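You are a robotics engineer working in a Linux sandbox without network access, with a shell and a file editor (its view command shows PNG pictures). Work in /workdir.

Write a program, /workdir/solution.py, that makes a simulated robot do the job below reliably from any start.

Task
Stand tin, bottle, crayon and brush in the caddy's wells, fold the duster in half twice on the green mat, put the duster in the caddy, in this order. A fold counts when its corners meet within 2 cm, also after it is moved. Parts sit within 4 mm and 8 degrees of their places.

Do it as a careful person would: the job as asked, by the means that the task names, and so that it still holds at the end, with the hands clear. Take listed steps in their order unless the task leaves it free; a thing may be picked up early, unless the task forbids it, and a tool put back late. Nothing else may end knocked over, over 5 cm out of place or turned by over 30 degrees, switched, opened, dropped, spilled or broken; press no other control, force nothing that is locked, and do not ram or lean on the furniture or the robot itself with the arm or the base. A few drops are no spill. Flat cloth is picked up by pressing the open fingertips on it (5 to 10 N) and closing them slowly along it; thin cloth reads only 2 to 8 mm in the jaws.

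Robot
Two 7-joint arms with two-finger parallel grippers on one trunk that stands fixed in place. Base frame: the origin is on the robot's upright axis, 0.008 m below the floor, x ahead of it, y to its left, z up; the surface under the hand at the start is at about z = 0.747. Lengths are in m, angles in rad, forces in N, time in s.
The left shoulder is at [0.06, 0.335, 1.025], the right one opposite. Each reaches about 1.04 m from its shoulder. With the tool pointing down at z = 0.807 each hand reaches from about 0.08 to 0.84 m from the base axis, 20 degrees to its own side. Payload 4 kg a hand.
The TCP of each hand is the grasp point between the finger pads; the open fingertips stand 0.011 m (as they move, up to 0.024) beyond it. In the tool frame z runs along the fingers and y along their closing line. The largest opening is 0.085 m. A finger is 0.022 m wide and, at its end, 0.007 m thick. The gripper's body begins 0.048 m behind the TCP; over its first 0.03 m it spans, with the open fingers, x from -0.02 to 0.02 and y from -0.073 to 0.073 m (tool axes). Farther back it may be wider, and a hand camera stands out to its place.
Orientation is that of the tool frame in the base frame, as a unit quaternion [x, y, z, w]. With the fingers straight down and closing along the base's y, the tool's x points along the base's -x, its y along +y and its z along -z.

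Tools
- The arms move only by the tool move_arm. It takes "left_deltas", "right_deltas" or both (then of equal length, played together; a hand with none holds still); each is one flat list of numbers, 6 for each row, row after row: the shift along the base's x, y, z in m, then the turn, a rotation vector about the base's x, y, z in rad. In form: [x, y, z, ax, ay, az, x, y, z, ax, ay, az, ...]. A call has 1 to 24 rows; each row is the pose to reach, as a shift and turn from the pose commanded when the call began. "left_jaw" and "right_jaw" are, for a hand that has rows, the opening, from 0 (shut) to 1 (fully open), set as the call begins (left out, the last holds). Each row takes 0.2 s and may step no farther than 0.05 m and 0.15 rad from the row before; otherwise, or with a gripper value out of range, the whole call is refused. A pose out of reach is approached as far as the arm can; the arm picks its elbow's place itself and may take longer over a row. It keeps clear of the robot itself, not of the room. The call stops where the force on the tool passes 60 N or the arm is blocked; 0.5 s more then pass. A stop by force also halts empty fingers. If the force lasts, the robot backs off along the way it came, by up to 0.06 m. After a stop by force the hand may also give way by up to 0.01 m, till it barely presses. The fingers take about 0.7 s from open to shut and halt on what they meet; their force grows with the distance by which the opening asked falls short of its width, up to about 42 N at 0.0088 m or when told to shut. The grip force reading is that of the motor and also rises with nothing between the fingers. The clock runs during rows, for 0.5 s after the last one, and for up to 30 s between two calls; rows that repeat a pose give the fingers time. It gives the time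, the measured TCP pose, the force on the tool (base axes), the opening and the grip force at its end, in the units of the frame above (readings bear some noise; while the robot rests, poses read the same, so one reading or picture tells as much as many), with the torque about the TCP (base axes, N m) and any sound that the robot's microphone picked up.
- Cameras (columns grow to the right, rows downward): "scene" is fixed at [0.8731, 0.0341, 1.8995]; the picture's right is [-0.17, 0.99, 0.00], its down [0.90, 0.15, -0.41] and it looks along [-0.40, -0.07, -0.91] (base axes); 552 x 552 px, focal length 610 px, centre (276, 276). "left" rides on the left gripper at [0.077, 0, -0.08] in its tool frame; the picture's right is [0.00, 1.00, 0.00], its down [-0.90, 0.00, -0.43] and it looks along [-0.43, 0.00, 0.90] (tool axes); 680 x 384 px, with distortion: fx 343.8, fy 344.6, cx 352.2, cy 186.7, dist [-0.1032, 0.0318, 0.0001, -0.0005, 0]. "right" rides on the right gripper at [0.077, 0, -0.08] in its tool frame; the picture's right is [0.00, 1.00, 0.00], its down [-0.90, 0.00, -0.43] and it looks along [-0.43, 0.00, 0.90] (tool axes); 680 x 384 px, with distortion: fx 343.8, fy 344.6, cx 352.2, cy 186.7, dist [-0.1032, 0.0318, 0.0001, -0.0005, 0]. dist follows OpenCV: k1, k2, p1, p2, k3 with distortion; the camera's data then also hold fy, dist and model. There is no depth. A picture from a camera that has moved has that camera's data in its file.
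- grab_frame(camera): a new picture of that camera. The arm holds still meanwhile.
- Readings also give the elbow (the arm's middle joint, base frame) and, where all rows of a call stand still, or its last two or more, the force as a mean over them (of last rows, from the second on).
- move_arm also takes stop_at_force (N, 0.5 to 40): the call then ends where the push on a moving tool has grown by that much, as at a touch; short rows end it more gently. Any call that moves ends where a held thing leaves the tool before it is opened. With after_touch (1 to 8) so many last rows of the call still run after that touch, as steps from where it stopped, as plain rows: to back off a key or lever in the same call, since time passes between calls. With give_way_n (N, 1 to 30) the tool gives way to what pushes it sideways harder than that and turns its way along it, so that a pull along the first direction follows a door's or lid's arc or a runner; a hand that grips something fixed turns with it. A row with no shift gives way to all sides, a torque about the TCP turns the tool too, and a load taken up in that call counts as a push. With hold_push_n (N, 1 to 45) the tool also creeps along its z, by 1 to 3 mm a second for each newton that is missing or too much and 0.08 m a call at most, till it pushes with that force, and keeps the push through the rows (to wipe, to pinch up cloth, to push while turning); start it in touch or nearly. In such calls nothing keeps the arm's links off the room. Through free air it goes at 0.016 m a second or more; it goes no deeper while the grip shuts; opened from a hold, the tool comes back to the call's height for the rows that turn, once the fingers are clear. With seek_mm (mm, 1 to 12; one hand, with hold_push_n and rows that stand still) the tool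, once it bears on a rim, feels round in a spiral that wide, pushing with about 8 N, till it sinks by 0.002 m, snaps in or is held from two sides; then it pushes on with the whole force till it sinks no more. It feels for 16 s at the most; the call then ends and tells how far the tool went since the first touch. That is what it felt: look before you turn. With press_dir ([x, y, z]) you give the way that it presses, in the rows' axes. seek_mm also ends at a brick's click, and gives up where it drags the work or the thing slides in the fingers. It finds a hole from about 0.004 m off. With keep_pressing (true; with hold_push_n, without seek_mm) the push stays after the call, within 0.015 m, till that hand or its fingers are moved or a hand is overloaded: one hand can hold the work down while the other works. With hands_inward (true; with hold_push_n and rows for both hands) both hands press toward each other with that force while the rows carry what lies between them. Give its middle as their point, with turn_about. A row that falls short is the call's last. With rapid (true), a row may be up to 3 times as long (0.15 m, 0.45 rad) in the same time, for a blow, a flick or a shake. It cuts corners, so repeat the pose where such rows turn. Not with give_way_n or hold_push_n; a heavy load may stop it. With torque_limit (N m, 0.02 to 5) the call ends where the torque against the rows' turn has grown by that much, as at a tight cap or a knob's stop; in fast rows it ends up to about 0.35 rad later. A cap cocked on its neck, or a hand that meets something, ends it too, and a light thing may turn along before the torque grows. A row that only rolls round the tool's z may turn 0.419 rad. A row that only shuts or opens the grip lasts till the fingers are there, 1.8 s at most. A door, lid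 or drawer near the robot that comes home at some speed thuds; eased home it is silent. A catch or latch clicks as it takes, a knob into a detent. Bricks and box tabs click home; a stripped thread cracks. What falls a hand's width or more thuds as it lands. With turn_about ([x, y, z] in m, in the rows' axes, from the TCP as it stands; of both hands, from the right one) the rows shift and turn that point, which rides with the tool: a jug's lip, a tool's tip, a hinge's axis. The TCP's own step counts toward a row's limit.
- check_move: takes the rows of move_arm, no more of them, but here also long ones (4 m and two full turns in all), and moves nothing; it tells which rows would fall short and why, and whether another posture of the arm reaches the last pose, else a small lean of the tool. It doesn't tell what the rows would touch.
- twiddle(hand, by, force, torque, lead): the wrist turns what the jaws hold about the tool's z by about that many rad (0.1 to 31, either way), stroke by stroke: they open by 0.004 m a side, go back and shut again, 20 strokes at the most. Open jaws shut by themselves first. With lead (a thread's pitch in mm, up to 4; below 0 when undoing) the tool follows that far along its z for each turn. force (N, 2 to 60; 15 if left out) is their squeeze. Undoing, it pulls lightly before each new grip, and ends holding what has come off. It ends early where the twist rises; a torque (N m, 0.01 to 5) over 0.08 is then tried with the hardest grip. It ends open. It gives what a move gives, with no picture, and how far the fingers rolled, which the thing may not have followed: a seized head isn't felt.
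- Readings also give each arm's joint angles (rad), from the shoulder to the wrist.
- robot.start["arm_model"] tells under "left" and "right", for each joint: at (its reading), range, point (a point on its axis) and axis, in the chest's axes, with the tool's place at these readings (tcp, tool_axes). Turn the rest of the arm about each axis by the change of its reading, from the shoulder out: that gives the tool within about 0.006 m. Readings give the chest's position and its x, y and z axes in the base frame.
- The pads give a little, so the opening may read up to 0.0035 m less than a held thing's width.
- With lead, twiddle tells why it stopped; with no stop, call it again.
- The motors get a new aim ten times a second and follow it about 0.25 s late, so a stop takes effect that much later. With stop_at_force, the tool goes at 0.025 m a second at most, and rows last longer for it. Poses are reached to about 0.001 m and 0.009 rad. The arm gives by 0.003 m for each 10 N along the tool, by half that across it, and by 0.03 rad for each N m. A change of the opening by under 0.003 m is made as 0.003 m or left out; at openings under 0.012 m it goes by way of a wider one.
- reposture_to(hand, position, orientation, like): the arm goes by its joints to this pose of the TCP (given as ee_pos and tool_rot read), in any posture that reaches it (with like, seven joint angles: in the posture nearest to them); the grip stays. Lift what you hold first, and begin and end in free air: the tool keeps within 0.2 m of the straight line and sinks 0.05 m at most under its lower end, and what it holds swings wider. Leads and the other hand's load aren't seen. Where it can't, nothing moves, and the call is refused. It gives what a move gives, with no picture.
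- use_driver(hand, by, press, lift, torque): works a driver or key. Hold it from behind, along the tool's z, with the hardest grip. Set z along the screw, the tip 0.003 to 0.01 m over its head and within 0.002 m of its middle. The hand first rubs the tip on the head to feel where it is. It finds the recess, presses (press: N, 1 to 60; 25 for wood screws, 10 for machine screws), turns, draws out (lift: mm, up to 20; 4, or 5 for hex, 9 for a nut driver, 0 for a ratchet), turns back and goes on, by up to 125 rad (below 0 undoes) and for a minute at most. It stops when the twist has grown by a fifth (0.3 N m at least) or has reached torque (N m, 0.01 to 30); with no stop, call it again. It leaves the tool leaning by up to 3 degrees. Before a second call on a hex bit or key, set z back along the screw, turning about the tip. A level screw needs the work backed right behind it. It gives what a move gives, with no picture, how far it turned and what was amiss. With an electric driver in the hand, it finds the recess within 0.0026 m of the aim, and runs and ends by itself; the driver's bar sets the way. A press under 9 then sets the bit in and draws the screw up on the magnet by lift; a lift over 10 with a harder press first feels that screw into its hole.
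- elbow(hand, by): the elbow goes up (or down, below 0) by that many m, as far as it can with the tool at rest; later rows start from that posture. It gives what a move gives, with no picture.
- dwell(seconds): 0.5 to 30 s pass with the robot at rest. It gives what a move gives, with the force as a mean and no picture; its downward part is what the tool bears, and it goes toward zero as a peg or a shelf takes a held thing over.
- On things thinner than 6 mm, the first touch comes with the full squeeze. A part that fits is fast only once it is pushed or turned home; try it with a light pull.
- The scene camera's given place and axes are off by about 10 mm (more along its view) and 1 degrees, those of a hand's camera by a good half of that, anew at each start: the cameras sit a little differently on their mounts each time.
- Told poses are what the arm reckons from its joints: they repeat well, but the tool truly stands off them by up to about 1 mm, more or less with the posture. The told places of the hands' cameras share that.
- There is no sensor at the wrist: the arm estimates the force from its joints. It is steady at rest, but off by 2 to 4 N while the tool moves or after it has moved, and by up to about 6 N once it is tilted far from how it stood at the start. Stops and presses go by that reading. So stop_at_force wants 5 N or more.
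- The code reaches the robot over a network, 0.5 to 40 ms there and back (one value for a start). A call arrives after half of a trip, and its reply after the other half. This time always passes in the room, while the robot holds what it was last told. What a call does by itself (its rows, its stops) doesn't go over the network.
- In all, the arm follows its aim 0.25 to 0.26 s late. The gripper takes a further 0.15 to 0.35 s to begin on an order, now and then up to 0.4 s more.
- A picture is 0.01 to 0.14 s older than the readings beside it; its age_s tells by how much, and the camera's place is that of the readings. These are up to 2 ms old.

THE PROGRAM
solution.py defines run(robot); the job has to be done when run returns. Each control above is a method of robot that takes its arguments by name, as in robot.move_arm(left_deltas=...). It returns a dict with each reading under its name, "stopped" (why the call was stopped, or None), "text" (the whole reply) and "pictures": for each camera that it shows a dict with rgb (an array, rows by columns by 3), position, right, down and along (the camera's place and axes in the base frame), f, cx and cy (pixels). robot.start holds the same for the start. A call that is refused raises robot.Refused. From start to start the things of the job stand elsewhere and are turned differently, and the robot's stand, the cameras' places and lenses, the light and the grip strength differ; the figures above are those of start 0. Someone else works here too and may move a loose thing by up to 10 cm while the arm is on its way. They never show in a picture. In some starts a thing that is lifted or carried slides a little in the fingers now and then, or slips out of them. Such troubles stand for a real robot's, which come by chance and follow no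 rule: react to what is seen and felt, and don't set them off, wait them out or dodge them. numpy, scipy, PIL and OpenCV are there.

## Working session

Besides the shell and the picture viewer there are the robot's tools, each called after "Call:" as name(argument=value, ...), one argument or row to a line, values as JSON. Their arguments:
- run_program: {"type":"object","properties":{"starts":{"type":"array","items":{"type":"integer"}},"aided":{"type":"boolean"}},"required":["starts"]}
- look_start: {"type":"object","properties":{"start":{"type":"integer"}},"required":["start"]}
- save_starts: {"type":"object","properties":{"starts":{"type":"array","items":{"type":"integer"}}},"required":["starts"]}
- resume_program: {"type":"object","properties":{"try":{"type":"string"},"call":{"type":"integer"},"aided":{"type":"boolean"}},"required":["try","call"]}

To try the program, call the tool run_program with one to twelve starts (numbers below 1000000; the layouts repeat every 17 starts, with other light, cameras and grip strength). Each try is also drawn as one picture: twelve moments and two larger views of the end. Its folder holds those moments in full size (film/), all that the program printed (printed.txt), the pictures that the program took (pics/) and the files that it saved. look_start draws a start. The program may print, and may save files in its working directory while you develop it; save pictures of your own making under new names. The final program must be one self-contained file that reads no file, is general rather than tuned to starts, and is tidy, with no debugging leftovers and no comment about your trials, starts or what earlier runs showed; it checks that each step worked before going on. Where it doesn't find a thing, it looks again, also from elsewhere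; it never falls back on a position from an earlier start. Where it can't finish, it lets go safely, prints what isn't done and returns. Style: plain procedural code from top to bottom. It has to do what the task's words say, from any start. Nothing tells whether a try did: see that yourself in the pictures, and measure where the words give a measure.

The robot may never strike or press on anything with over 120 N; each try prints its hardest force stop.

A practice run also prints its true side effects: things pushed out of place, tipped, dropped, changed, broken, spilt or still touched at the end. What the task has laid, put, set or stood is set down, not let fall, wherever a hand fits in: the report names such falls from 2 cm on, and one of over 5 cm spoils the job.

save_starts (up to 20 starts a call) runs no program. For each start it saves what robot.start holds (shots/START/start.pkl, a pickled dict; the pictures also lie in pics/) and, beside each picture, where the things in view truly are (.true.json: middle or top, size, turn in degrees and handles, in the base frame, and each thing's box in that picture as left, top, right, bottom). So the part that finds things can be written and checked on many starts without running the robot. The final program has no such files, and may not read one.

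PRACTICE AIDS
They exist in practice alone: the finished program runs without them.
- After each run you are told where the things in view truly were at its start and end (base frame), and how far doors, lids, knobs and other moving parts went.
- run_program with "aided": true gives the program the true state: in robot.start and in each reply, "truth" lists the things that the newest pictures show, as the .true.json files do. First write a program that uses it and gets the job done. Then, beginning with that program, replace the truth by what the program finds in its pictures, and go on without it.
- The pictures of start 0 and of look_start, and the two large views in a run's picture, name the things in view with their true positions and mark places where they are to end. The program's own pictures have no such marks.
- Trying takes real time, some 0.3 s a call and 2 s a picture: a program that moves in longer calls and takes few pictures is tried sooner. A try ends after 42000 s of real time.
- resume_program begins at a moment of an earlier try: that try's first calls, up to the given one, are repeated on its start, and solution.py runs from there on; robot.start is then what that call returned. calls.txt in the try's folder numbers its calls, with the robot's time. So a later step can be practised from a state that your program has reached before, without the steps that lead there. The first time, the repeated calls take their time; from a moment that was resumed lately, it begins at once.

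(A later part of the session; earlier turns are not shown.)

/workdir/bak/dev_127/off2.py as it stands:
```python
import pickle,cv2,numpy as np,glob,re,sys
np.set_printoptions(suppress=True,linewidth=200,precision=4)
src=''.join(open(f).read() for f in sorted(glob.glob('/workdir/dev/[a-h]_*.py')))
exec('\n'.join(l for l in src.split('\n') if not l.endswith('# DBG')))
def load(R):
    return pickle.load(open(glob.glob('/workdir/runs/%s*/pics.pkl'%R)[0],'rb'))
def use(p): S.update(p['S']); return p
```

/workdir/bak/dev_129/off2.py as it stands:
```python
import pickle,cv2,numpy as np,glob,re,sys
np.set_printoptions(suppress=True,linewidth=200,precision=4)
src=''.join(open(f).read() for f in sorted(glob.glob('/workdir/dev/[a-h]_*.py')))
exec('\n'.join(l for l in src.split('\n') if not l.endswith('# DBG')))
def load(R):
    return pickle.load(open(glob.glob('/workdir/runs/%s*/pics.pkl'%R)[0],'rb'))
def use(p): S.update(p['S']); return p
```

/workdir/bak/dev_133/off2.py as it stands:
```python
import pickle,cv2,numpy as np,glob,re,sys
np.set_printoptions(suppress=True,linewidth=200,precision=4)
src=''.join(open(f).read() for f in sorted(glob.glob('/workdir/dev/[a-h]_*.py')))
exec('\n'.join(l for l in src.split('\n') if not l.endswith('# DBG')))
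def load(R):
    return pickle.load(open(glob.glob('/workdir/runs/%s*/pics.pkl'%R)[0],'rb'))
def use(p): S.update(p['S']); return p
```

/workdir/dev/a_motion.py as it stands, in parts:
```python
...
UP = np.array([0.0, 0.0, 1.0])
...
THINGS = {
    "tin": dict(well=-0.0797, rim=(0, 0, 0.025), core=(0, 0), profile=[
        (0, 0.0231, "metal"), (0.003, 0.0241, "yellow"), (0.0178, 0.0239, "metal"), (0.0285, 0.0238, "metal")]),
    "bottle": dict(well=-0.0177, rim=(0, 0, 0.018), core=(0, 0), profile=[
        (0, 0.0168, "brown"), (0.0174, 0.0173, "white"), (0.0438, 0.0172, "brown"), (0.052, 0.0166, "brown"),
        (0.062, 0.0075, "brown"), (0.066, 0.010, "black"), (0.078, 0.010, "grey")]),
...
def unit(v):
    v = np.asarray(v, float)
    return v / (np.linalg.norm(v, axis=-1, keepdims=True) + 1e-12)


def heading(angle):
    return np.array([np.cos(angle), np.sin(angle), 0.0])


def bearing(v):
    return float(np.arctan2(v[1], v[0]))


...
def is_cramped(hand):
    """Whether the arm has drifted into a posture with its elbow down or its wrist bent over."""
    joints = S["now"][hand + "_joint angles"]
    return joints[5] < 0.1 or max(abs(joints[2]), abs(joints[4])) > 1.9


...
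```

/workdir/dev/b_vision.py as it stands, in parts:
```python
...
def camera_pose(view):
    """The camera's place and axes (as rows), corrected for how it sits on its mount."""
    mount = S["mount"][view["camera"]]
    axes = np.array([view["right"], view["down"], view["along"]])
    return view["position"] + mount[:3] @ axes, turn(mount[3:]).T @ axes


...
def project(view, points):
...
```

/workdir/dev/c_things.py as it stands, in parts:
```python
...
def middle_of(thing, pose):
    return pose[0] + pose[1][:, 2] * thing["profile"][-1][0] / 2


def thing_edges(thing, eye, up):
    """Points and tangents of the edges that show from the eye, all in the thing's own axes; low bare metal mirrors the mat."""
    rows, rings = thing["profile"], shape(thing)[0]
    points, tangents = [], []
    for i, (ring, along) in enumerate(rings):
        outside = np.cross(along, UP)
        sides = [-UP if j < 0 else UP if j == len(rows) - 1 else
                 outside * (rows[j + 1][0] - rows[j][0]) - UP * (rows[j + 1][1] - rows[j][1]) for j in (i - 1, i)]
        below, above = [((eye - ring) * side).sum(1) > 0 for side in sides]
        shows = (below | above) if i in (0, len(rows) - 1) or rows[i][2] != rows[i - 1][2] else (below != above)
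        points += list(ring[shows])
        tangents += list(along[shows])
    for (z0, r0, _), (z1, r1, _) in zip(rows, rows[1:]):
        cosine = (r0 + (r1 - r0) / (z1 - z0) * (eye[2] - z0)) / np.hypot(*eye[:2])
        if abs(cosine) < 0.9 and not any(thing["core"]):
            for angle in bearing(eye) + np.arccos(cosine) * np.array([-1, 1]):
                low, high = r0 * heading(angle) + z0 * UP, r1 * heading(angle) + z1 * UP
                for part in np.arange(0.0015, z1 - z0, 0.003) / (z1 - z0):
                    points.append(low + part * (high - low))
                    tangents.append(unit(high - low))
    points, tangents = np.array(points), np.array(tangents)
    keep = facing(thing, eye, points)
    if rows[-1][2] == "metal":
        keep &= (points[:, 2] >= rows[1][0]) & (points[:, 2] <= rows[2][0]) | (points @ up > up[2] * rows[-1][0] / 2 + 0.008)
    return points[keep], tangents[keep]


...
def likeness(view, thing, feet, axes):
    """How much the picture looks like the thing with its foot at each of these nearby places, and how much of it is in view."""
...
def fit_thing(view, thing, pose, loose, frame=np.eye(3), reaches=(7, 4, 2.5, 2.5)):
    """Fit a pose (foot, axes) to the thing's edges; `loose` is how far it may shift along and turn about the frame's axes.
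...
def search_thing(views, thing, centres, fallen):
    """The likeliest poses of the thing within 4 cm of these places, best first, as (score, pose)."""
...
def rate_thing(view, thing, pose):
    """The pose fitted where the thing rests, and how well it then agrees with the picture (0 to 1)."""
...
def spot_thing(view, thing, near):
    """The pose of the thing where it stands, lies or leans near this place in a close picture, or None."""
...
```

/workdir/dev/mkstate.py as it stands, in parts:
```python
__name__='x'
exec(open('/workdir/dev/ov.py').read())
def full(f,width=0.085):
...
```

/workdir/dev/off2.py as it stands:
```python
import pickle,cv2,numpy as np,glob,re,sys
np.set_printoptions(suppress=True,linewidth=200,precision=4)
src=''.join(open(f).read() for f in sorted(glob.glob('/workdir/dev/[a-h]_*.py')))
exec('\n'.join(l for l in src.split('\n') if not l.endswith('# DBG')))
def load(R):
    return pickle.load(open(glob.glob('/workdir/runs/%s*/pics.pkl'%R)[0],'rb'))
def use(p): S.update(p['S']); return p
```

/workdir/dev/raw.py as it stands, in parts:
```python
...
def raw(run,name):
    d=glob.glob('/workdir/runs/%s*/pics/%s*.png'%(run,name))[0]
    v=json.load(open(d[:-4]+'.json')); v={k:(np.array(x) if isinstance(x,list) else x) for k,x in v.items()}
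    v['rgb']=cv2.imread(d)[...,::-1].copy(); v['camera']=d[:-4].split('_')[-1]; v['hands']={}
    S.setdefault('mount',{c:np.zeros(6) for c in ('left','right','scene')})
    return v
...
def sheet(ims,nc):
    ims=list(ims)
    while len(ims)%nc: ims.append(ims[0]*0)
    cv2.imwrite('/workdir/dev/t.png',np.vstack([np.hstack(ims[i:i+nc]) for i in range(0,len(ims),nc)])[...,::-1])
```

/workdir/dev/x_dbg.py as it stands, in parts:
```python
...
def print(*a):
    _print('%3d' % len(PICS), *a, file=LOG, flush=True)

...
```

```bash
cd /workdir && ls runs/*/moves.txt | tail -30 | tr '\n' ' '; cat > /tmp/q.py <<'E'
import glob,re,numpy as np
rows=[]
for f in glob.glob('runs/1[2-3]*/moves.txt'):
    for l in open(f):
        m=re.findall(r'\[([^\]]*)\]',l)
        if len(m)<2: continue
        q=[float(x) for x in m[1].split(',')]; p=[float(x) for x in m[0].split(',')]
        rows.append((f.split('/')[1],l.split()[1],l.split()[2],p,q))
Q=np.array([r[4] for r in rows]); print(len(Q))
for j in range(7): print(j,np.percentile(Q[:,j],[0,.1,1,5,50,95,99,99.9,100]))
from collections import Counter
print(Counter((r[0],r[2]) for r in rows if r[4][1]<-0.5))
print(Counter((r[0],r[2]) for r in rows if abs(r[4][0])>2.4))
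print(Counter((r[0],r[2]) for r in rows if r[4][5]<0.1 or max(abs(r[4][2]),abs(r[4][4]))>1.9))
E
python3 /tmp/q.py; head -5 runs/137_start246/calls.txt | cut -c1-300
```

```text
runs/130_start201/moves.txt runs/130_start203/moves.txt runs/130_start205/moves.txt runs/130_start207/moves.txt runs/130_start208/moves.txt runs/130_start209/moves.txt runs/130_start210/moves.txt runs/130_start211/moves.txt runs/130_start212/moves.txt runs/130_start214/moves.txt runs/130_start216/moves.txt runs/130_start217/moves.txt runs/131_start209/moves.txt runs/132_start203/moves.txt runs/133_start219/moves.txt runs/133_start220/moves.txt runs/133_start221/moves.txt runs/133_start222/moves.txt runs/133_start223/moves.txt runs/133_start226/moves.txt runs/133_start228/moves.txt runs/133_start229/moves.txt runs/133_start230/moves.txt runs/133_start231/moves.txt runs/133_start232/moves.txt runs/133_start233/moves.txt runs/135_start235/moves.txt runs/136_start242/moves.txt runs/138_start248/moves.txt runs/139_start252/moves.txt 22559
0 [-2.8 -1.9 -1.1 -0.6  0.2  1.4  2.1  3.1  3.1]
1 [-2.1 -1.5 -0.9 -0.   0.8  1.2  1.3  1.6  1.8]
2 [-2.7 -1.8 -1.1 -0.7 -0.1  0.8  1.7  2.4  2.7]
3 [0.  0.2 0.5 0.6 1.5 2.1 2.3 2.3 2.4]
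4 [-2.9 -1.9 -1.7 -1.4  0.   0.7  1.2  1.5  1.7]
5 [-1.4 -0.8 -0.5  0.   1.1  1.7  1.8  2.   2.1]
6 [-2.8 -2.7 -2.4 -2.  -0.4  2.1  2.7  2.8  2.8]
Counter({('130_start211', 'left'): 55, ('139_start252', 'left'): 42, ('125_start178', 'left'): 38, ('133_start219', 'left'): 30, ('127_start200', 'left'): 26, ('127_start186', 'left'): 19, ('127_start189', 'left'): 13, ('133_start221', 'left'): 13, ('133_start220', 'left'): 12, ('133_start223', 'left'): 10, ('130_start211', 'right'): 5, ('130_start216', 'right'): 5, ('127_start185', 'right'): 3, ('133_start222', 'right'): 3, ('130_start210', 'right'): 3, ('133_start220', 'right'): 2, ('133_start229', 'right'): 2, ('130_start205', 'right'): 2, ('127_start184', 'right'): 2, ('130_start207', 'right'): 2, ('125_start183', 'right'): 2, ('133_start232', 'right'): 1, ('125_start171', 'right'): 1, ('127_start189', 'right'): 1, ('127_start186', 'right'): 1, ('125_start170', 'right'): 1, ('125_start178', 'right'): 1, ('133_start231', 'right'): 1, ('130_start201', 'right'): 1, ('125_start173', 'right'): 1, ('125_start176', 'left'): 1, ('130_start208', 'right'): 1, ('133_start221', 'right'): 1, ('125_start179', 'right'): 1, ('127_start194', 'left'): 1, ('127_start191', 'right'): 1, ('125_start183', 'left'): 1})
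Counter({('130_start211', 'left'): 46, ('139_start252', 'left'): 38, ('125_start178', 'left'): 23, ('127_start200', 'left'): 18, ('133_start219', 'left'): 14, ('127_start189', 'left'): 9, ('127_start186', 'left'): 8, ('133_start221', 'left'): 7, ('133_start223', 'left'): 6, ('133_start220', 'left'): 5, ('130_start211', 'right'): 4, ('130_start216', 'right'): 4, ('127_start185', 'right'): 2, ('130_start210', 'right'): 2, ('125_start182', 'left'): 2, ('133_start232', 'right'): 1, ('125_start171', 'right'): 1, ('127_start189', 'right'): 1, ('133_start220', 'right'): 1, ('127_start186', 'right'): 1, ('125_start170', 'right'): 1, ('125_start178', 'right'): 1, ('133_start229', 'right'): 1, ('133_start231', 'right'): 1, ('133_start222', 'right'): 1, ('130_start201', 'right'): 1, ('125_start173', 'right'): 1, ('130_start208', 'right'): 1, ('130_start205', 'right'): 1, ('127_start184', 'right'): 1, ('133_start221', 'right'): 1, ('125_start179', 'right'): 1, ('127_start191', 'right'): 1})
Counter({('127_start185', 'right'): 120, ('127_start200', 'right'): 107, ('127_start194', 'right'): 98, ('127_start186', 'right'): 61, ('127_start197', 'right'): 57, ('127_start189', 'right'): 45, ('125_start176', 'right'): 44, ('127_start192', 'right'): 44, ('125_start172', 'right'): 40, ('125_start183', 'right'): 35, ('125_start170', 'right'): 34, ('127_start191', 'right'): 34, ('125_start173', 'right'): 30, ('127_start184', 'right'): 30, ('127_start198', 'right'): 30, ('125_start174', 'right'): 28, ('121_start159', 'right'): 28, ('127_start199', 'right'): 24, ('125_start171', 'right'): 24, ('127_start200', 'left'): 24, ('125_start175', 'right'): 23, ('125_start178', 'left'): 23, ('125_start179', 'right'): 23, ('120_start159', 'right'): 20, ('130_start212', 'right'): 20, ('126_start179', 'right'):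 17, ('130_start216', 'right'): 17, ('139_start252', 'left'): 17, ('125_start178', 'right'): 16, ('133_start222', 'right'): 15, ('133_start220', 'right'): 14, ('130_start201', 'right'): 14, ('127_start189', 'left'): 13, ('130_start205', 'right'): 13, ('133_start232', 'right'): 12, ('130_start211', 'right'): 12, ('133_start229', 'right'): 12, ('133_start221', 'right'): 12, ('133_start219', 'right'): 12, ('130_start217', 'right'): 12, ('133_start223', 'right'): 11, ('130_start208', 'right'): 11, ('133_start221', 'left'): 11, ('133_start223', 'left'): 10, ('133_start231', 'right'): 10, ('130_start210', 'right'): 10, ('130_start207', 'right'): 10, ('133_start220', 'left'): 9, ('133_start228', 'right'): 9, ('133_start230', 'right'): 9, ('133_start233', 'right'): 8, ('130_start211', 'left'): 8, ('127_start186', 'left'): 8, ('133_start219', 'left'): 8, ('133_start226', 'right'): 7, ('130_start214', 'right'): 6, ('127_start187', 'right'): 6, ('127_start191', 'left'): 3, ('125_start182', 'left'): 2, ('121_start159', 'left'): 2, ('127_start185', 'left'): 1, ('127_start194', 'left'): 1})
1 5.5 s move_arm
2 6.8 s move_arm
3 6.8 s grab_frame
4 6.9 s grab_frame
5 9.7 s move_arm
```

```bash
cd /workdir && cat > /tmp/q2.py <<'E'
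import glob,re,numpy as np,sys
for R in ['130_start211','133_start219','133_start221','133_start220']:
    L=[l for l in open('runs/%s/moves.txt'%R) if ' left ' in l]
    flag=[float(re.findall(r'\[([^\]]*)\]',l)[1].split(',')[1])<-0.5 for l in L]
    print(R); n=0
    for i,l in enumerate(L):
        if (flag[i] or (i+1<len(L) and flag[i+1]) or flag[i-1]) and n<17: print('  ',l[:100].rstrip()); n+=1
E
python3 /tmp/q2.py
```

```text
130_start211
   0 5.4 left [0.5581, 0.2179, 1.151] [0.3, 0.2, 0.1, 1.4, 0.1, 1.2, -0.1] [0.7, -1.0, 1.1] 0.0852
   83 547.4 left [0.4582, 0.2941, 1.2207] [1.1, -0.1, 1.4, 1.6, -0.6, 1.4, 1.3] [2.2, -1.4, -2.1] 0.085
   83 550.9 left [0.4809, 0.2045, 1.222] [2.0, -0.9, 1.7, 1.7, -0.7, 1.2, 1.8] [2.7, -0.6, -2.9] 0.0399
   83 553.0 left [0.4797, 0.0944, 1.2228] [2.1, -0.9, 1.7, 1.8, -0.8, 0.9, 1.8] [3.9, 0.9, -2.9] 0.0399
   84 555.2 left [0.4797, 0.0945, 1.2228] [2.1, -0.9, 1.7, 1.8, -0.8, 0.9, 1.8] [4.0, 0.9, -2.9] 0.0057
   84 556.5 left [0.4801, 0.0953, 1.1734] [2.2, -1.0, 1.7, 1.9, -0.8, 0.8, 1.9] [2.5, 0.8, -1.7] 0.0057
   84 559.8 left [0.481, 0.1532, 0.9989] [2.1, -1.3, 2.0, 1.9, -0.6, 0.9, 2.2] [2.3, -1.0, -1.3] 0.0057
   84 561.8 left [0.481, 0.1528, 0.9997] [2.1, -1.3, 2.0, 1.9, -0.6, 0.9, 2.2] [2.4, -1.2, -0.8] 0.0021
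   85 567.1 left [0.4838, 0.1858, 1.1535] [2.8, -0.4, 2.2, 1.2, 0.3, 1.7, 1.2] [2.0, -0.6, -0.4] 0.0021
   85 568.0 left [0.4838, 0.1856, 1.1536] [2.8, -0.4, 2.2, 1.2, 0.3, 1.7, 1.2] [1.9, 0.0, -0.8] 0.0021
   85 573.4 left [0.5908, 0.161, 0.8743] [3.0, -0.9, 2.3, 1.4, 0.7, 1.2, 1.0] [0.8, 0.7, 0.9] 0.0021
   85 576.4 left [0.7059, 0.1357, 0.774] [3.1, -1.5, 1.6, 0.8, 1.5, 1.6, 1.0] [1.8, 0.0, 2.7] 0.0021
   85 577.9 left [0.7056, 0.1354, 0.7773] [3.1, -1.5, 1.6, 0.8, 1.5, 1.6, 1.0] [2.0, -1.6, 0.0] 0.024
   85 579.0 left [0.7064, 0.1379, 0.795] [3.1, -1.5, 1.6, 0.8, 1.5, 1.6, 1.0] [2.3, 0.6, 1.5] 0.024
   85 579.8 left [0.707, 0.1401, 0.8143] [3.1, -1.4, 1.6, 0.8, 1.5, 1.7, 1.0] [0.7, 0.4, -0.3] 0.024
   85 585.1 left [0.6056, 0.1757, 1.0867] [3.0, -0.9, 1.6, 0.8, 1.0, 1.9, -2.1] [2.7, 0.8, -0.1] 0.0852
   87 591.5 left [0.6772, 0.1768, 0.8708] [3.0, -1.2, 1.8, 1.0, 1.2, 1.6, -2.2] [1.7, 0.8, 1.4] 0.0345
133_start219
   74 400.9 left [0.4464, 0.3455, 1.1804] [1.3, -0.4, 1.4, 1.6, -0.3, 1.3, 1.2] [-0.3, -0.8, -1.7] 0.08
   74 404.4 left [0.4802, 0.2036, 1.2229] [1.9, -1.1, 1.5, 1.7, -0.5, 1.1, 1.6] [-2.7, -0.7, -1.1] 0.04
   74 406.6 left [0.4797, 0.0948, 1.2242] [2.1, -1.0, 1.5, 1.8, -0.6, 0.8, 1.6] [-0.6, -0.9, 0.4] 0.04
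   75 408.9 left [0.4776, 0.0941, 1.2236] [2.1, -1.0, 1.5, 1.8, -0.6, 0.8, 1.6] [-3.2, -0.4, 0.7] 0.007
   75 410.2 left [0.4822, 0.0953, 1.1736] [2.1, -1.1, 1.6, 1.9, -0.5, 0.7, 1.7] [-2.2, -1.5, 1.5] 0.005
   75 413.5 left [0.4793, 0.1534, 0.9999] [2.1, -1.4, 1.8, 1.9, -0.3, 0.8, 2.0] [-2.3, -3.0, 0.4] 0.007
   75 414.2 left [0.4803, 0.1532, 0.9997] [2.1, -1.4, 1.8, 1.9, -0.3, 0.8, 2.0] [-2.2, -2.9, 0.7] 0.007
   75 416.2 left [0.4803, 0.1531, 0.9997] [2.1, -1.4, 1.8, 1.9, -0.3, 0.8, 2.0] [-2.2, -2.7, 0.8] 0.0
   76 418.1 left [0.4803, 0.1531, 0.9997] [2.1, -1.4, 1.8, 1.9, -0.3, 0.8, 2.0] [-2.2, -2.8, 0.7] 0.03
   76 423.5 left [0.4769, 0.2034, 1.183] [2.6, -0.2, 2.3, 1.3, -0.1, 1.5, -0.7] [-1.2, -0.1, -2.3] 0.03
   76 428.7 left [0.7183, 0.1646, 0.7734] [3.1, -1.3, 2.0, 0.8, 1.1, 1.4, -1.4] [-1.4, -0.9, -1.3] 0.03
   76 430.2 left [0.7177, 0.1647, 0.7769] [3.1, -1.3, 2.1, 0.8, 1.1, 1.4, -1.4] [-0.1, -1.1, -1.1] 0.03
   76 431.3 left [0.7172, 0.1651, 0.8123] [3.1, -1.3, 2.0, 0.8, 1.1, 1.5, -1.4] [-0.4, -0.5, -3.5] 0.03
   76 432.4 left [0.7184, 0.166, 0.8615] [3.1, -1.3, 1.7, 0.7, 1.3, 1.7, -1.4] [0.2, -0.6, -2.4] 0.03
   76 434.6 left [0.6089, 0.2123, 1.0868] [2.9, -0.9, 1.6, 0.9, 1.0, 1.9, -2.1] [0.7, -0.2, -2.2] 0.085
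   78 441.3 left [0.6221, 0.1074, 1.005] [3.1, -1.1, 1.6, 0.9, 1.2, 1.8, -1.2] [-1.7, -0.2, -1.5] 0.033
   78 451.4 left [0.6417, -0.0643, 0.9109] [0.6, 1.1, 0.3, 0.5, -0.2, 1.5, 0.9] [0.4, 0.0, -2.1] 0.0335
133_start221
   67 401.5 left [0.442, 0.363, 1.1749] [1.2, -0.2, 1.7, 1.6, -0.5, 1.4, 1.5] [0.4, -1.5, 1.1] 0.0851
   67 405.1 left [0.4798, 0.2047, 1.2327] [1.9, -0.9, 1.7, 1.7, -0.7, 1.2, 1.8] [0.7, -1.5, 1.1] 0.04
   67 407.2 left [0.4799, 0.0938, 1.233] [2.1, -0.9, 1.7, 1.8, -0.8, 0.9, 1.8] [0.9, -1.7, 1.1] 0.04
   68 413.5 left [0.4802, 0.0943, 1.2328] [2.1, -0.9, 1.7, 1.8, -0.8, 0.9, 1.8] [-0.6, -0.9, 0.6] 0.006
   68 414.9 left [0.4804, 0.0939, 1.1827] [2.1, -1.0, 1.7, 1.9, -0.8, 0.9, 1.9] [0.2, -1.6, 2.0] 0.0064
   68 418.2 left [0.48, 0.1528, 1.01] [2.1, -1.3, 2.0, 1.9, -0.6, 0.9, 2.2] [0.0, 0.1, 0.2] 0.0064
   68 420.1 left [0.48, 0.1528, 1.0101] [2.1, -1.3, 2.0, 1.9, -0.6, 0.9, 2.2] [0.1, 0.0, 0.2] 0.0016
   69 425.5 left [0.4126, 0.2446, 1.1635] [2.4, -0.2, 2.0, 1.4, 0.2, 1.7, 1.2] [-0.3, -0.2, -0.9] 0.001
   69 426.4 left [0.4128, 0.2445, 1.1633] [2.4, -0.2, 2.0, 1.4, 0.2, 1.7, 1.2] [-0.3, -0.5, -1.3] 0.001
   69 432.0 left [0.5213, 0.2426, 0.8841] [2.8, -0.7, 2.3, 1.7, 0.6, 1.0, 0.9] [-1.4, 0.8, -0.9] 0.0016
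   69 435.2 left [0.6476, 0.2396, 0.7792] [2.9, -1.1, 2.4, 1.3, 0.7, 1.1, 1.0] [-2.2, 0.2, 5.4] 0.0016
   69 436.7 left [0.647, 0.2406, 0.7803] [2.9, -1.1, 2.4, 1.3, 0.7, 1.1, 1.0] [0.0, -0.1, 0.2] 0.0156
   69 438.6 left [0.6971, 0.2389, 0.8204] [3.0, -1.1, 2.4, 1.0, 0.7, 1.3, 1.1] [-0.7, -0.8, 0.3] 0.0156
   69 440.1 left [0.697, 0.2392, 0.824] [3.0, -1.1, 2.4, 1.0, 0.7, 1.3, 1.1] [-2.0, -0.3, -0.4] 0.0237
   69 441.6 left [0.6968, 0.2393, 0.8592] [3.0, -1.1, 2.4, 1.0, 0.7, 1.3, 1.1] [0.4, 0.1, -0.5] 0.0237
   69 442.7 left [0.6966, 0.2388, 0.8808] [3.0, -1.0, 2.3, 0.9, 0.7, 1.4, 1.1] [0.6, 0.1, -1.7] 0.0237
   69 453.1 left [0.3004, 0.5601, 1.1065] [-0.9, 0.0, -0.1, 1.6, 0.0, 1.5, 0.8] [-0.8, -0.6, 0.0] 0.023
133_start220
   100 643.7 left [0.441, 0.3631, 1.1708] [1.2, -0.3, 1.6, 1.7, -0.4, 1.4, 1.5] [0.5, -2.8, 2.2] 0.0848
   100 647.2 left [0.4806, 0.2044, 1.2278] [1.9, -0.9, 1.7, 1.7, -0.7, 1.2, 1.7] [-1.3, -1.8, 1.9] 0.03
   100 649.3 left [0.4806, 0.0944, 1.2285] [2.1, -0.9, 1.7, 1.8, -0.8, 0.9, 1.8] [-1.2, -1.7, -0.2] 0.0
   101 652.0 left [0.4805, 0.0947, 1.2284] [2.1, -0.9, 1.7, 1.8, -0.8, 0.9, 1.8] [1.2, -1.6, 0.7] 0.006
   101 653.3 left [0.4805, 0.0937, 1.179] [2.2, -1.0, 1.7, 1.9, -0.7, 0.8, 1.9] [0.0, -2.6, 0.5] 0.0061
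   101 656.5 left [0.4811, 0.1529, 1.0055] [2.1, -1.3, 2.0, 1.9, -0.5, 0.9, 2.1] [-0.6, -3.5, 0.5] 0.00
   101 657.2 left [0.4808, 0.1528, 1.0053] [2.1, -1.3, 2.0, 1.9, -0.5, 0.9, 2.1] [-0.8, -3.3, 0.0] 0.00
   101 658.9 left [0.4806, 0.1527, 1.0053] [2.1, -1.3, 2.0, 1.9, -0.5, 0.9, 2.1] [0.3, -4.3, 0.7] 0.0
   102 660.8 left [0.4806, 0.1527, 1.0053] [2.1, -1.3, 2.0, 1.9, -0.5, 0.9, 2.1] [0.1, -4.1, 0.7] 0.03
   102 666.2 left [0.4766, 0.2033, 1.1877] [2.6, -0.2, 2.4, 1.3, -0.1, 1.5, -0.6] [-1.0, -2.8, 0.4] 0.0
   102 671.3 left [0.6589, 0.26, 0.7773] [2.9, -1.1, 2.4, 1.2, 0.7, 1.1, -1.3] [-0.3, -2.1, -0.8] 0.03
   102 672.8 left [0.6585, 0.2607, 0.782] [2.9, -1.1, 2.4, 1.2, 0.7, 1.1, -1.3] [-0.4, -1.8, -1.4] 0.03
   102 674.0 left [0.6588, 0.2595, 0.8163] [2.9, -1.0, 2.4, 1.2, 0.7, 1.2, -1.3] [1.3, -2.6, -1.5] 0.03
   102 675.0 left [0.6588, 0.2607, 0.8766] [2.9, -0.9, 2.4, 1.1, 0.6, 1.3, -1.3] [-0.8, -2.8, -0.3] 0.0
   102 685.2 left [0.3001, 0.5599, 1.1012] [-0.8, 0.1, -0.1, 1.6, 0.0, 1.5, 0.8] [0.8, -3.4, -0.6] 0.03
```

```bash
cd /workdir && ls -lt dev/y*.py | head -8; cat dev/y22.py dev/y21.py | head -60; ls runs/137_start248; sed -n 1,90p dev/d_stand.py | cut -c1-200
```

```text
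-rw-r--r-- 1 agent agent 1366 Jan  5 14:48 dev/y24.py
-rw-r--r-- 1 agent agent 2324 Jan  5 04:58 dev/y23.py
-rw-r--r-- 1 agent agent  228 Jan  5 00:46 dev/y22.py
-rw-r--r-- 1 agent agent 1284 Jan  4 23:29 dev/y21.py
-rw-r--r-- 1 agent agent  297 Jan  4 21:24 dev/y20.py
-rw-r--r-- 1 agent agent 1387 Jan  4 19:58 dev/y19.py
-rw-r--r-- 1 agent agent  963 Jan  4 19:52 dev/y16.py
-rw-r--r-- 1 agent agent 1593 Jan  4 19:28 dev/y18.py


def run(robot):
    resume(robot)
    try:
        stand_thing("bottle" if robot.start["time"] < 230 else "brush")
        print('DONE')
    except Exception:
        import traceback; traceback.print_exc(file=LOG)
    save()


def run(robot):
    S.clear()
    S.update(robot=robot, now=robot.start, table=0.748, poses={}, gains={}, mount={camera: np.zeros(6) for camera in HANDS + ("scene",)})
    try:
        park("left")
        out = np.array([-1.0, 0, 0]); along = np.cross(out, UP)
        reposture("right", *scoop_pose(np.array([0.2, 0.15, 0]), along, out, 0.13)); look('right')
        go("right", *scoop_pose(np.array([0.2, 0.15, 0]), along, out, 0.05)); look('right'); look('scene')
        p, a = tool_pose("right")
        for x in (0.2, 0.22, 0.24, 0.26):
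            rows = [v for h in np.arange(0.02, -0.07, -0.005) for v in list(scoop_pose(np.array([x, 0.15, 0]), along, out, h)[0] - p) + [0, 0, 0]]
            print(x, robot.check_move(right_deltas=[float(v) for v in rows])['text'])
        for h in (0.01, 0.0, -0.01, -0.02, -0.03, -0.04):
            ok = go("right", *scoop_pose(np.array([0.224, 0.15, 0]), along, out, h), speed=0.025, stop_at_force=6, wait=2)
            say('h %s %s %s' % (h, ok, mm(tool_pose("right")[0] - scoop_pose(np.array([0.224, 0.15, 0]), along, out, h)[0])), 'right'); look('right')
            if not ok: break
        look('scene')
        shift("right", 0.06 * UP)
    except Exception:
        import traceback; traceback.print_exc(file=LOG)
    save()
calls.txt
film
film.png
pics
printed.txt
solution.py


# ---------------------------------------------------------------- getting to know the bench

def look_from(hand, target, distance, aside=0.0, lean=0.0):
    """A picture of the target, with the camera turned `aside` from the arm's own direction."""
    travel(hand, *viewpoint(hand, target, distance, bearing(target - SHOULDER[hand]) + aside, lean), JAW)
    return look(hand)


def survey(hand, round_=0):
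    """Pictures from high up that together show the mat; each round looks from other places."""
    park(other_hand(hand))
    places = placed(S["mat"], [[-0.14 + 0.07 * (round_ % 2), y, 0] for y in (0.15, -0.12)])
    return [look_from(hand, place, 0.46, S["mat"][2] - bearing(place - SHOULDER[hand]) + 0.4 * round_, 0.3) for place in places]


def locate_caddy(views):
    """Find the caddy in these pictures or in new ones, and then in one from right above it."""
    for round_ in range(3):
        rough = rough_caddy(views)
        for _ in range(2):
            if rough is not None:
                view = look_from("right", at_height(rough, CADDY_TOP), 0.38, 0.5 * round_, 0.3)
                frame = find_caddy(view)
                if frame is not None:
                    S["caddy"] = frame
                    return view
                rough = rough_caddy([view])
        views = survey("right", round_)
    raise RuntimeError("the caddy was not found")


def feel_table():
    """The mat's height from a light touch on the tray's floor, or None."""
    park("left")
    spot = placed(S["caddy"], TRAY + (TRAY_FLOOR + tip_reach(0) + 0.012) * UP)
    spot -= 0.05 * heading(bearing(spot - SHOULDER["right"]))
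    travel("right", spot, reaching("right", spot + 0.1 * UP, tool_axes(0.0)), 0.0)
    touched = not shift("right", -0.024 * UP, speed=0.012, stop_at_force=6)
    height = tool_pose("right")[0][2] - tip_reach(0) + 0.0005 - TRAY_FLOOR
    return height if touched and abs(height - S["table"]) < 0.008 else None


def learn_bench():
    """Find mat, caddy and things, and work out how the cameras sit on the hands."""
    move(jaws={hand: JAW for hand in HANDS}, wait=2,
         **{hand: [(np.array([0.56, -0.23 * SENSE[hand], 1.16]), tool_axes(0, 0.45))] for hand in HANDS})
    overview = [look(hand) for hand in HANDS]
    wider = [look("scene")] if find_mat(overview) is None else []
    S["mat"] = find_mat(overview + wider)
    if S["mat"] is None:
        raise RuntimeError("the green mat was not found")
    for round_ in range(3):
        park("left")
        views = [locate_caddy(overview)]
        views += [look_from("right", placed(S["caddy"], [0, y, CADDY_TOP]), 0.25, aside + 0.2 * round_)
                  for y, aside in ((0.09, -1.6), (-0.03, -0.2), (0.09, 1.1), (0.05, 2.3))]
        park("right")
        views += [look_from("left", at_height(S["caddy"], CADDY_TOP), 0.33, aside + 0.2 * round_) for aside in (1.3, 0, -1.6)]
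        frame = calibrate(views, S["caddy"])
        if frame is not None:
            break
        S["mount"] = {camera: np.zeros(6) for camera in S["mount"]}
        S["table"] = TABLE_GUESS
    else:
        raise RuntimeError("the cameras could not be checked against the caddy")
    S["caddy"] = frame
    print('cal0', S["caddy"].round(4), round(S["table"], 4))  # DBG
    frame = calibrate(views, frame, feel_table())
    S["caddy"] = S["caddy"] if frame is None else frame
    near_edge = look_from("right", placed(S["mat"], [-MAT_HALF[0], 0, 0]), 0.42)
    S["mat"] = find_mat(overview + wider + [near_edge])
    print('cal', S["caddy"].round(4), round(S["table"], 4), S["mat"].round(3), find_mat(overview).round(3), tr('caddy'))  # DBG
    views = overview + survey("right")
    for name, thing in THINGS.items():
        S["poses"][name] = next(iter(likely_places(views[1:], thing, False)), None)
    note_duster(views)


def note_duster(views):
    """Remember where the duster lies, so that the fingers keep off it."""
    grid = level_grid(S["mat"], 0.55, 0.004, 0.008)
    patch = largest_patch(ndimage.binary_opening((colour_map(views, "yellow", grid)[0] > 0.7) & on_mat(grid, 0.0), np.ones((2, 2))))
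    heights = np.minimum(ndimage.distance_transform_edt(patch) * 0.006, 0.05)
    S["heap"] = (grid + heights[..., None] * UP)[::2, ::2][patch[::2, ::2]]


# ---------------------------------------------------------------- standing the things in their wells
```

```bash
cd /workdir && for d in runs/13[0-9]_*; do printf "%s %s %s\n" $d "$(tail -1 $d/calls.txt | cut -d' ' -f1,2)" "$(stat -c %y $d/calls.txt | cut -c6-16)"; done | awk '{printf "%s:%s(%s %s) ", substr($1,6), $3, $4, $5} END {print ""}' | fold -w 200
```

```text
130_start201:762.0(01-01 00:00) 130_start203:516.7(01-01 00:00) 130_start205:714.5(01-01 00:00) 130_start207:654.9(01-01 00:00) 130_start208:576.5(01-01 00:00) 130_start209:307.2(01-01 00:00) 130_star
t210:715.0(01-01 00:00) 130_start211:1342.5(01-01 00:00) 130_start212:1217.5(01-01 00:00) 130_start214:1365.7(01-01 00:00) 130_start216:1268.6(01-01 00:00) 130_start217:574.2(01-01 00:00) 131_start209
:347.0(01-01 00:00) 132_start203:409.3(01-01 00:00) 133_start219:973.9(01-01 00:00) 133_start220:2111.0(01-01 00:00) 133_start221:708.8(01-01 00:00) 133_start222:545.3(01-01 00:00) 133_start223:802.8(
01-01 00:00) 133_start226:848.5(01-01 00:00) 133_start228:919.6(01-01 00:00) 133_start229:882.7(01-01 00:00) 133_start230:941.6(01-01 00:00) 133_start231:587.7(01-01 00:00) 133_start232:716.1(01-01 00
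:00) 133_start233:695.1(01-01 00:00) 134_start234:831.9(01-01 00:00) 134_start235:161.2(01-01 00:00) 134_start236:575.9(01-01 00:00) 134_start237:1493.3(01-01 00:00) 134_start238:684.6(01-01 00:00) 13
4_start239:556.6(01-01 00:00) 134_start240:1264.5(01-01 00:00) 134_start241:800.6(01-01 00:00) 134_start242:1683.4(01-01 00:00) 134_start243:617.7(01-01 00:00) 134_start244:1293.0(01-01 00:00) 134_sta
rt245:623.8(01-01 00:00) 135_start235:407.3(01-01 00:00) 136_start242:1660.9(01-01 00:00) 137_start246:1087.6(01-01 00:00) 137_start247:2600.9(01-01 00:00) 137_start248:336.6(01-01 00:00) 137_start249
:6932.1(01-01 00:00) 137_start250:573.7(01-01 00:00) 137_start251:595.2(01-01 00:00) 137_start252:848.0(01-01 00:00) 137_start253:537.4(01-01 00:00) 137_start254:825.7(01-01 00:00) 137_start255:3033.1
(01-01 00:00) 137_start256:1051.3(01-01 00:00) 137_start257:1824.7(01-01 00:00) 138_start248:265.9(01-01 00:00) 139_start252:388.3(01-01 00:00) 
```

```bash
cd /workdir && cp dev/c_things.py /tmp/c_things_old.py && cat > /tmp/p.py <<'E'
import sys; sys.path.insert(0,'/workdir/dev'); from sub import *
sub('a_motion.py','''    """Whether the arm has drifted into a posture with its elbow down or its wrist bent over."""''','''    """Whether the arm has drifted into a posture with its shoulder turned round, its elbow down or its wrist bent over."""''')
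sub('a_motion.py','return joints[5] < 0.1 or','return joints[1] < -0.5 or joints[5] < 0.1 or')
sub('c_things.py','''    for (z0, r0, _), (z1, r1, _) in zip(rows, rows[1:]):
        cosine = (r0 + (r1 - r0) / (z1 - z0) * (eye[2] - z0)) / np.hypot(*eye[:2])
        if abs(cosine) < 0.9 and not any(thing["core"]):
            for angle in bearing(eye) + np.arccos(cosine) * np.array([-1, 1]):
                low, high = r0 * heading(angle) + z0 * UP, r1 * heading(angle) + z1 * UP
                for part in np.arange(0.0015, z1 - z0, 0.003) / (z1 - z0):
                    points.append(low + part * (high - low))
                    tangents.append(unit(high - low))
''','''    for low, high in flanks(thing, eye) if abs(up[2]) < 0.7 or not any(thing["core"]) else []:
        for part in np.arange(0.0015, high[2] - low[2], 0.003) / (high[2] - low[2]):
            points.append(low + part * (high - low))
            tangents.append(unit(high - low))
''')
sub('c_things.py','''def thing_edges(''','''def flanks(thing, eye):
    """The lines, each from one profile row to the next, along which the thing's sides turn away from the eye."""
    rows, lines = thing["profile"], []
    for corner in np.unique([[x * thing["core"][0], y * thing["core"][1], 0] for x in (-1, 1) for y in (-1, 1)], axis=0):
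        for (z0, r0, _), (z1, r1, _) in zip(rows, rows[1:]):
            cosine = (r0 + (r1 - r0) / (z1 - z0) * (eye[2] - z0)) / np.hypot(*(eye - corner)[:2])
            outs = [heading(bearing(eye - corner) + side * np.arccos(cosine)) for side in (-1, 1) if abs(cosine) < 0.9]
            lines += [(corner + r0 * out + z0 * UP, corner + r1 * out + z1 * UP) for out in outs if (out * corner >= 0).all()]
    return lines


def thing_edges(''')
E
python3 /tmp/p.py; cat dev/mkstate.py | head -40; ls -t /tmp/*.py | head -8
```

```text
__name__='x'
exec(open('/workdir/dev/ov.py').read())
def full(f,width=0.085):
    v=rawf(f); c=v['camera']
    if c not in S['gains']: S['gains'][c]=white_balance(v['rgb'])
    v['rgb']=np.minimum(v['rgb']*S['gains'][c]+.5,255).astype(np.uint8)
    s,k=0.429,0.9033
    axes=np.array([v['right'],v['down'],v['along']]).T@np.array([[0,1,0],[-k,0,-s],[-s,0,k]])
    v['hands']={c:(v['position']-axes@[0.077,0,-0.08],axes,width)}
    return v
def state(run,caddy,mat,table):
    S.clear(); S.update(table=table,poses={},gains={},mount={c:np.zeros(6) for c in ('left','right','scene')})
    S['mat']=np.array([mat[0],mat[1],np.radians(mat[2]-90)]); S['caddy']=np.array([caddy[0],caddy[1],np.radians(caddy[2])])
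    L=listing(run); vs=[full(f) for _,f in L[:13]]
    S['caddy']=calibrate(vs[2:10],S['caddy'],table); note_duster(vs[:2]+vs[11:13]); print(run,S['caddy'],S['mount'])
    for name,thing in THINGS.items(): S['poses'][name]=(well_place(name,WELL_FLOOR),turn([0,0,S['caddy'][2]+np.pi/2]))
    S['work']=workplace([0.53,0.12,0],0.07)
    return L
def store(t): pickle.dump(dict(S),open('/workdir/dev/st/%d.pkl'%t,'wb'))
def tab(run): return rawf(pairs(run)[1][1])['position'][2]-0.43
/tmp/p.py
/tmp/c_things_old.py
/tmp/q2.py
/tmp/q.py
/tmp/a.py
/tmp/t.py
/tmp/o.py
/tmp/v.py
```

```bash
cd /workdir && cat /tmp/t.py | head -40; cat dev/raw.py | head -40
```

```text
exec(open('/workdir/dev/raw.py').read())
sheet([raw('134_start242',n)['rgb'] for n in ('803','821','830','839','841','857')],2)
import json
exec(open('/workdir/dev/off2.py').read())
def raw(run,name):
    d=glob.glob('/workdir/runs/%s*/pics/%s*.png'%(run,name))[0]
    v=json.load(open(d[:-4]+'.json')); v={k:(np.array(x) if isinstance(x,list) else x) for k,x in v.items()}
    v['rgb']=cv2.imread(d)[...,::-1].copy(); v['camera']=d[:-4].split('_')[-1]; v['hands']={}
    S.setdefault('mount',{c:np.zeros(6) for c in ('left','right','scene')})
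    return v
def crop(v,p,half,n=400):
    c=project(v,np.array(p)); r=int(half*v['f']/np.linalg.norm(p-v['position']))
    return cv2.resize(cv2.getRectSubPix(v['rgb'],(2*r,2*r),(float(c[0]),float(c[1]))),(n,n),interpolation=cv2.INTER_CUBIC)
def sheet(ims,nc):
    ims=list(ims)
    while len(ims)%nc: ims.append(ims[0]*0)
    cv2.imwrite('/workdir/dev/t.png',np.vstack([np.hstack(ims[i:i+nc]) for i in range(0,len(ims),nc)])[...,::-1])
```

```bash
cd /workdir && cat dev/off2.py | head -20; cat > /tmp/b.py <<'E'
exec(open('/workdir/dev/raw.py').read())
P=load('139_start252')
ims=[]
for i,p in enumerate(P):
    if 'look_at_thing' not in p['tag']: continue
    v=use(p) or p
    t=[x for x in p['truth'] if x['name']=='buffing brush' and 'centre' in x]
    if not t: continue
    c=np.array(t[0]['centre']); th=THINGS['brush']
    for d in ([0,0,0],[0.0117,0.0083,0]):
        pose=spot_thing(v,th,c+d)
        print(i+1,t[0]['tilt'],None if pose is None else (1000*(middle_of(th,pose)-c)).round(1))
    if pose:
        a=cv2.resize(v['rgb'],None,fx=4,fy=4,interpolation=cv2.INTER_CUBIC)
        pts,_=thing_edges(th,(camera_pose(v)[0]-pose[0])@pose[1],pose[1][2])
        for q in project(v,pose[0]+pts@pose[1].T): cv2.circle(a,(int(4*q[0]+2),int(4*q[1]+2)),1,(255,0,0),-1)
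        q=project(v,c)*4; ims.append(cv2.getRectSubPix(a,(420,420),(float(q[0]),float(q[1]))))
sheet(ims[:6],3)
E
python3 /tmp/b.py 2>&1 | cut -c1-200
```

```text
import pickle,cv2,numpy as np,glob,re,sys
np.set_printoptions(suppress=True,linewidth=200,precision=4)
src=''.join(open(f).read() for f in sorted(glob.glob('/workdir/dev/[a-h]_*.py')))
exec('\n'.join(l for l in src.split('\n') if not l.endswith('# DBG')))
def load(R):
    return pickle.load(open(glob.glob('/workdir/runs/%s*/pics.pkl'%R)[0],'rb'))
def use(p): S.update(p['S']); return p
1 180 [-0.4 -0.3 -0.6]
1 180 [-0.4 -0.3 -0.6]
5 87 [ 0.5 -0.6  0.4]
5 87 [ 0.5 -0.6  0.4]
9 87 [ 0.  -0.3  0.4]
9 87 [ 0.9 -0.   1.7]
13 87 [-0.  -0.1  0.4]
13 87 [-0.  -0.2  0.4]
17 87 [ 0.3 -0.4  0.4]
17 87 [ 0.2 -0.4  0.4]
19 87 [ 0.5 -0.5  0.4]
19 87 [ 0.5 -0.5  0.4]
22 87 [-0.   0.5  0.1]
22 87 [ 0.3 -1.1  2.4]
```

```bash
cd /workdir && cat > /tmp/b2.py <<'E'
exec(open('/workdir/dev/raw.py').read())
P=load('139_start252')
th=THINGS['brush']
for i,p in enumerate(P):
    if 'look_at_thing' not in p['tag']: continue
    v=use(p)
    t=[x for x in p['truth'] if x['name']=='buffing brush' and 'centre' in x]
    if not t: continue
    c=np.array(t[0]['centre'])
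    poses=[q for _,q in search_thing([v],th,[c],True)[:4]]
    out=[]
    for q in poses:
        r,f=rate_thing(v,th,q); _,sh=fit_thing(v,th,f,np.array([0.01,0.01,0,0,0,0.3]))
        out.append('%.2f(sh %.2f lk %.2f)'%(r,sh,likeness(v,th,f[0][None],f[1])[0][0]))
    print(i+1,t[0]['tilt'],out)
E
python3 /tmp/b2.py 2>&1 | cut -c1-200
```

```text
1 180 ['0.45(sh 0.81 lk 0.73)', '0.14(sh 0.80 lk 0.45)', '0.05(sh 0.56 lk 0.23)', '0.17(sh 0.70 lk 0.24)']
5 87 ['0.36(sh 0.68 lk 0.66)', '0.26(sh 0.69 lk 0.61)', '0.01(sh 0.31 lk 0.12)', '0.02(sh 0.37 lk 0.18)']
9 87 ['0.29(sh 0.67 lk 0.67)', '0.23(sh 0.67 lk 0.60)', '0.02(sh 0.34 lk 0.16)', '0.01(sh 0.29 lk 0.11)']
13 87 ['0.33(sh 0.73 lk 0.63)', '0.33(sh 0.74 lk 0.63)', '0.04(sh 0.40 lk 0.19)', '0.01(sh 0.32 lk 0.12)']
17 87 ['0.36(sh 0.74 lk 0.66)', '0.27(sh 0.74 lk 0.60)', '0.03(sh 0.42 lk 0.19)', '0.01(sh 0.31 lk 0.13)']
19 87 ['0.37(sh 0.79 lk 0.55)', '0.13(sh 0.59 lk 0.35)', '0.01(sh 0.31 lk 0.14)', '0.01(sh 0.29 lk 0.11)']
22 87 ['0.25(sh 0.68 lk 0.63)', '0.25(sh 0.67 lk 0.63)', '0.03(sh 0.38 lk 0.18)', '0.02(sh 0.35 lk 0.13)']
```

View /workdir/dev/t.png

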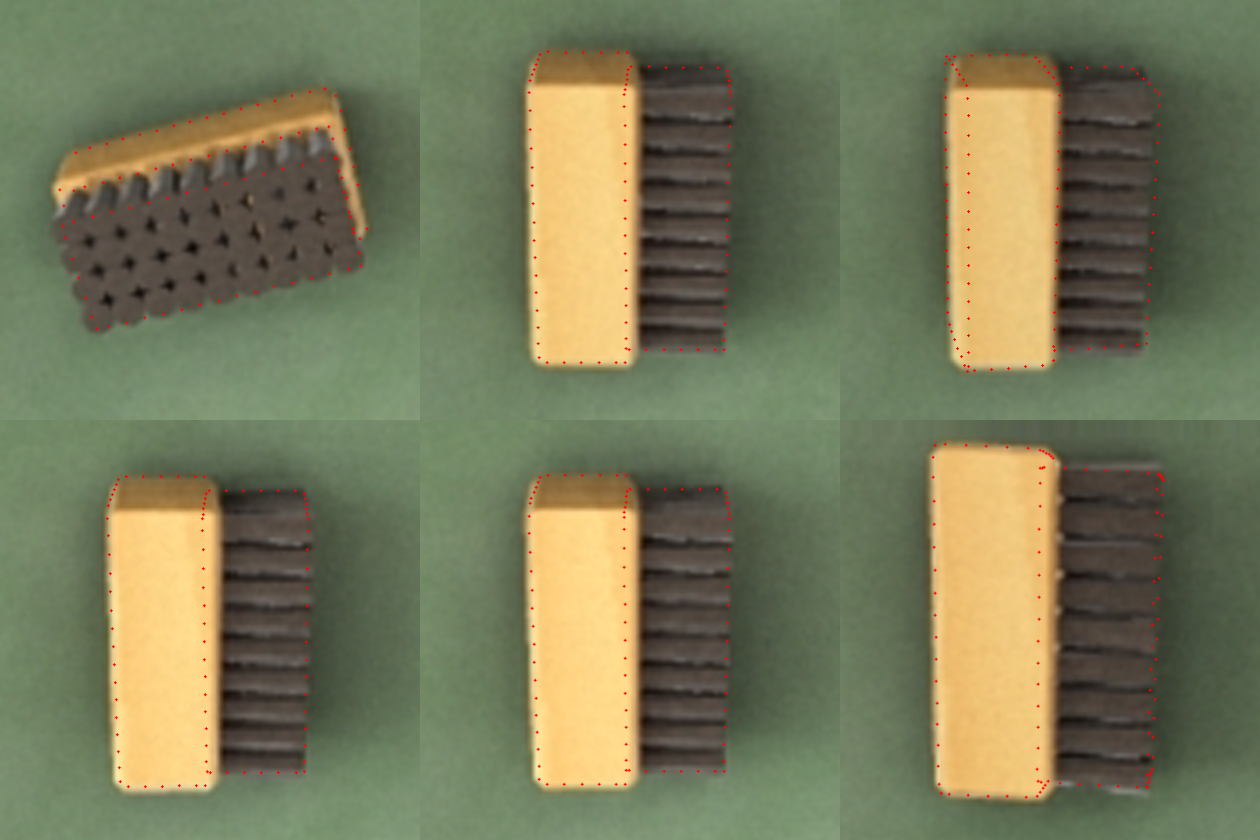

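```bash
cd /workdir && cat > /tmp/b3.py <<'E'
exec(open('/workdir/dev/raw.py').read())
def model(z): return dict(well=0.0903, rim=(0.013, 0.026, 0), core=(0.022, 0.009), profile=[(0, 0.0006, "black"), (z, 0.0006, "tan"), (z+0.0003, 0.003, "tan"), (0.032, 0.003, "tan")])
M=[model(0.017),model(0.0158),model(0.015)]
for R in ['139_start252','133_start219','133_start221','133_start222','133_start223','133_start226','133_start228']:
  P=load(R)
  for i,p in enumerate(P):
    t=[x for x in p['truth'] or [] if x['name']=='buffing brush' and 'centre' in x]
    if not t: continue
    v=use(p); c=np.array(t[0]['centre'])
    if 'look_at_thing' in p['tag'] and np.linalg.norm(project(v,c)-[352,150])<110:
        out=[]
        for th in M:
            r,f=max((rate_thing(v,th,q) for _,q in search_thing([v],th,[c],t[0]['tilt']>20)[:3]),key=lambda x:x[0])
            out.append('%.2f %s'%(r,(1000*(middle_of(th,f)-c)).round(1)))
        print(R[-3:],i+1,t[0]['tilt'],out)
  del P
E
python3 /tmp/b3.py 2>&1 | cut -c1-200
```

```text
252 1 180 ['0.45 [-0.4 -0.3 -0.6]', '0.51 [-0.3 -0.3 -0.6]', '0.53 [-0.2 -0.4 -0.6]']
252 5 87 ['0.36 [ 0.5 -0.6  0.4]', '0.59 [ 0.3 -0.8  0.4]', '0.80 [ 0.5 -0.5  0.4]']
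252 9 87 ['0.29 [ 0.  -0.3  0.4]', '0.43 [ 0.1 -0.6  0.4]', '0.75 [ 0.1 -0.2  0.4]']
252 13 87 ['0.33 [-0.  -0.1  0.4]', '0.59 [-0.3 -0.6  0.4]', '0.81 [-0.3 -0.3  0.4]']
252 17 87 ['0.36 [ 0.3 -0.4  0.4]', '0.49 [ 0.  -0.7  0.4]', '0.74 [ 0.1 -0.5  0.4]']
252 22 87 ['0.25 [-0.1 -0.9  0.4]', '0.53 [-0.2 -0.9  0.4]', '0.74 [ 0.1 -0.6  0.4]']
219 41 0 ['0.96 [ 0.1 -0.7 -0.4]', '0.96 [ 0.  -0.6 -0.4]', '0.96 [-0.  -0.5 -0.4]']
221 32 0 ['0.69 [-0.5  0.5  0.1]', '0.57 [-0.7  0.6  0.1]', '0.48 [-0.9  0.7  0.1]']
222 32 0 ['0.55 [-1.1 -0.7 -0.4]', '0.89 [-1.2 -0.5 -0.4]', '0.95 [-1.3 -0.4 -0.4]']
223 63 0 ['0.48 [-0.6  0.5 -0.4]', '0.83 [-0.8  0.5 -0.4]', '0.83 [-0.9  0.5 -0.4]']
226 20 0 ['0.80 [ 0.4 -0.5 -0.4]', '0.81 [ 0.1 -0.2 -0.4]', '0.84 [ 0.   0.1 -0.4]']
226 32 0 ['0.80 [ 0.1  0.5 -0.4]', '0.79 [ 0.   0.6 -0.4]', '0.83 [-0.   0.7 -0.4]']
228 32 0 ['0.95 [ 0.2 -0.7 -0.3]', '0.99 [ 0.1 -0.5 -0.3]', '0.99 [ 0.  -0.4 -0.3]']
```

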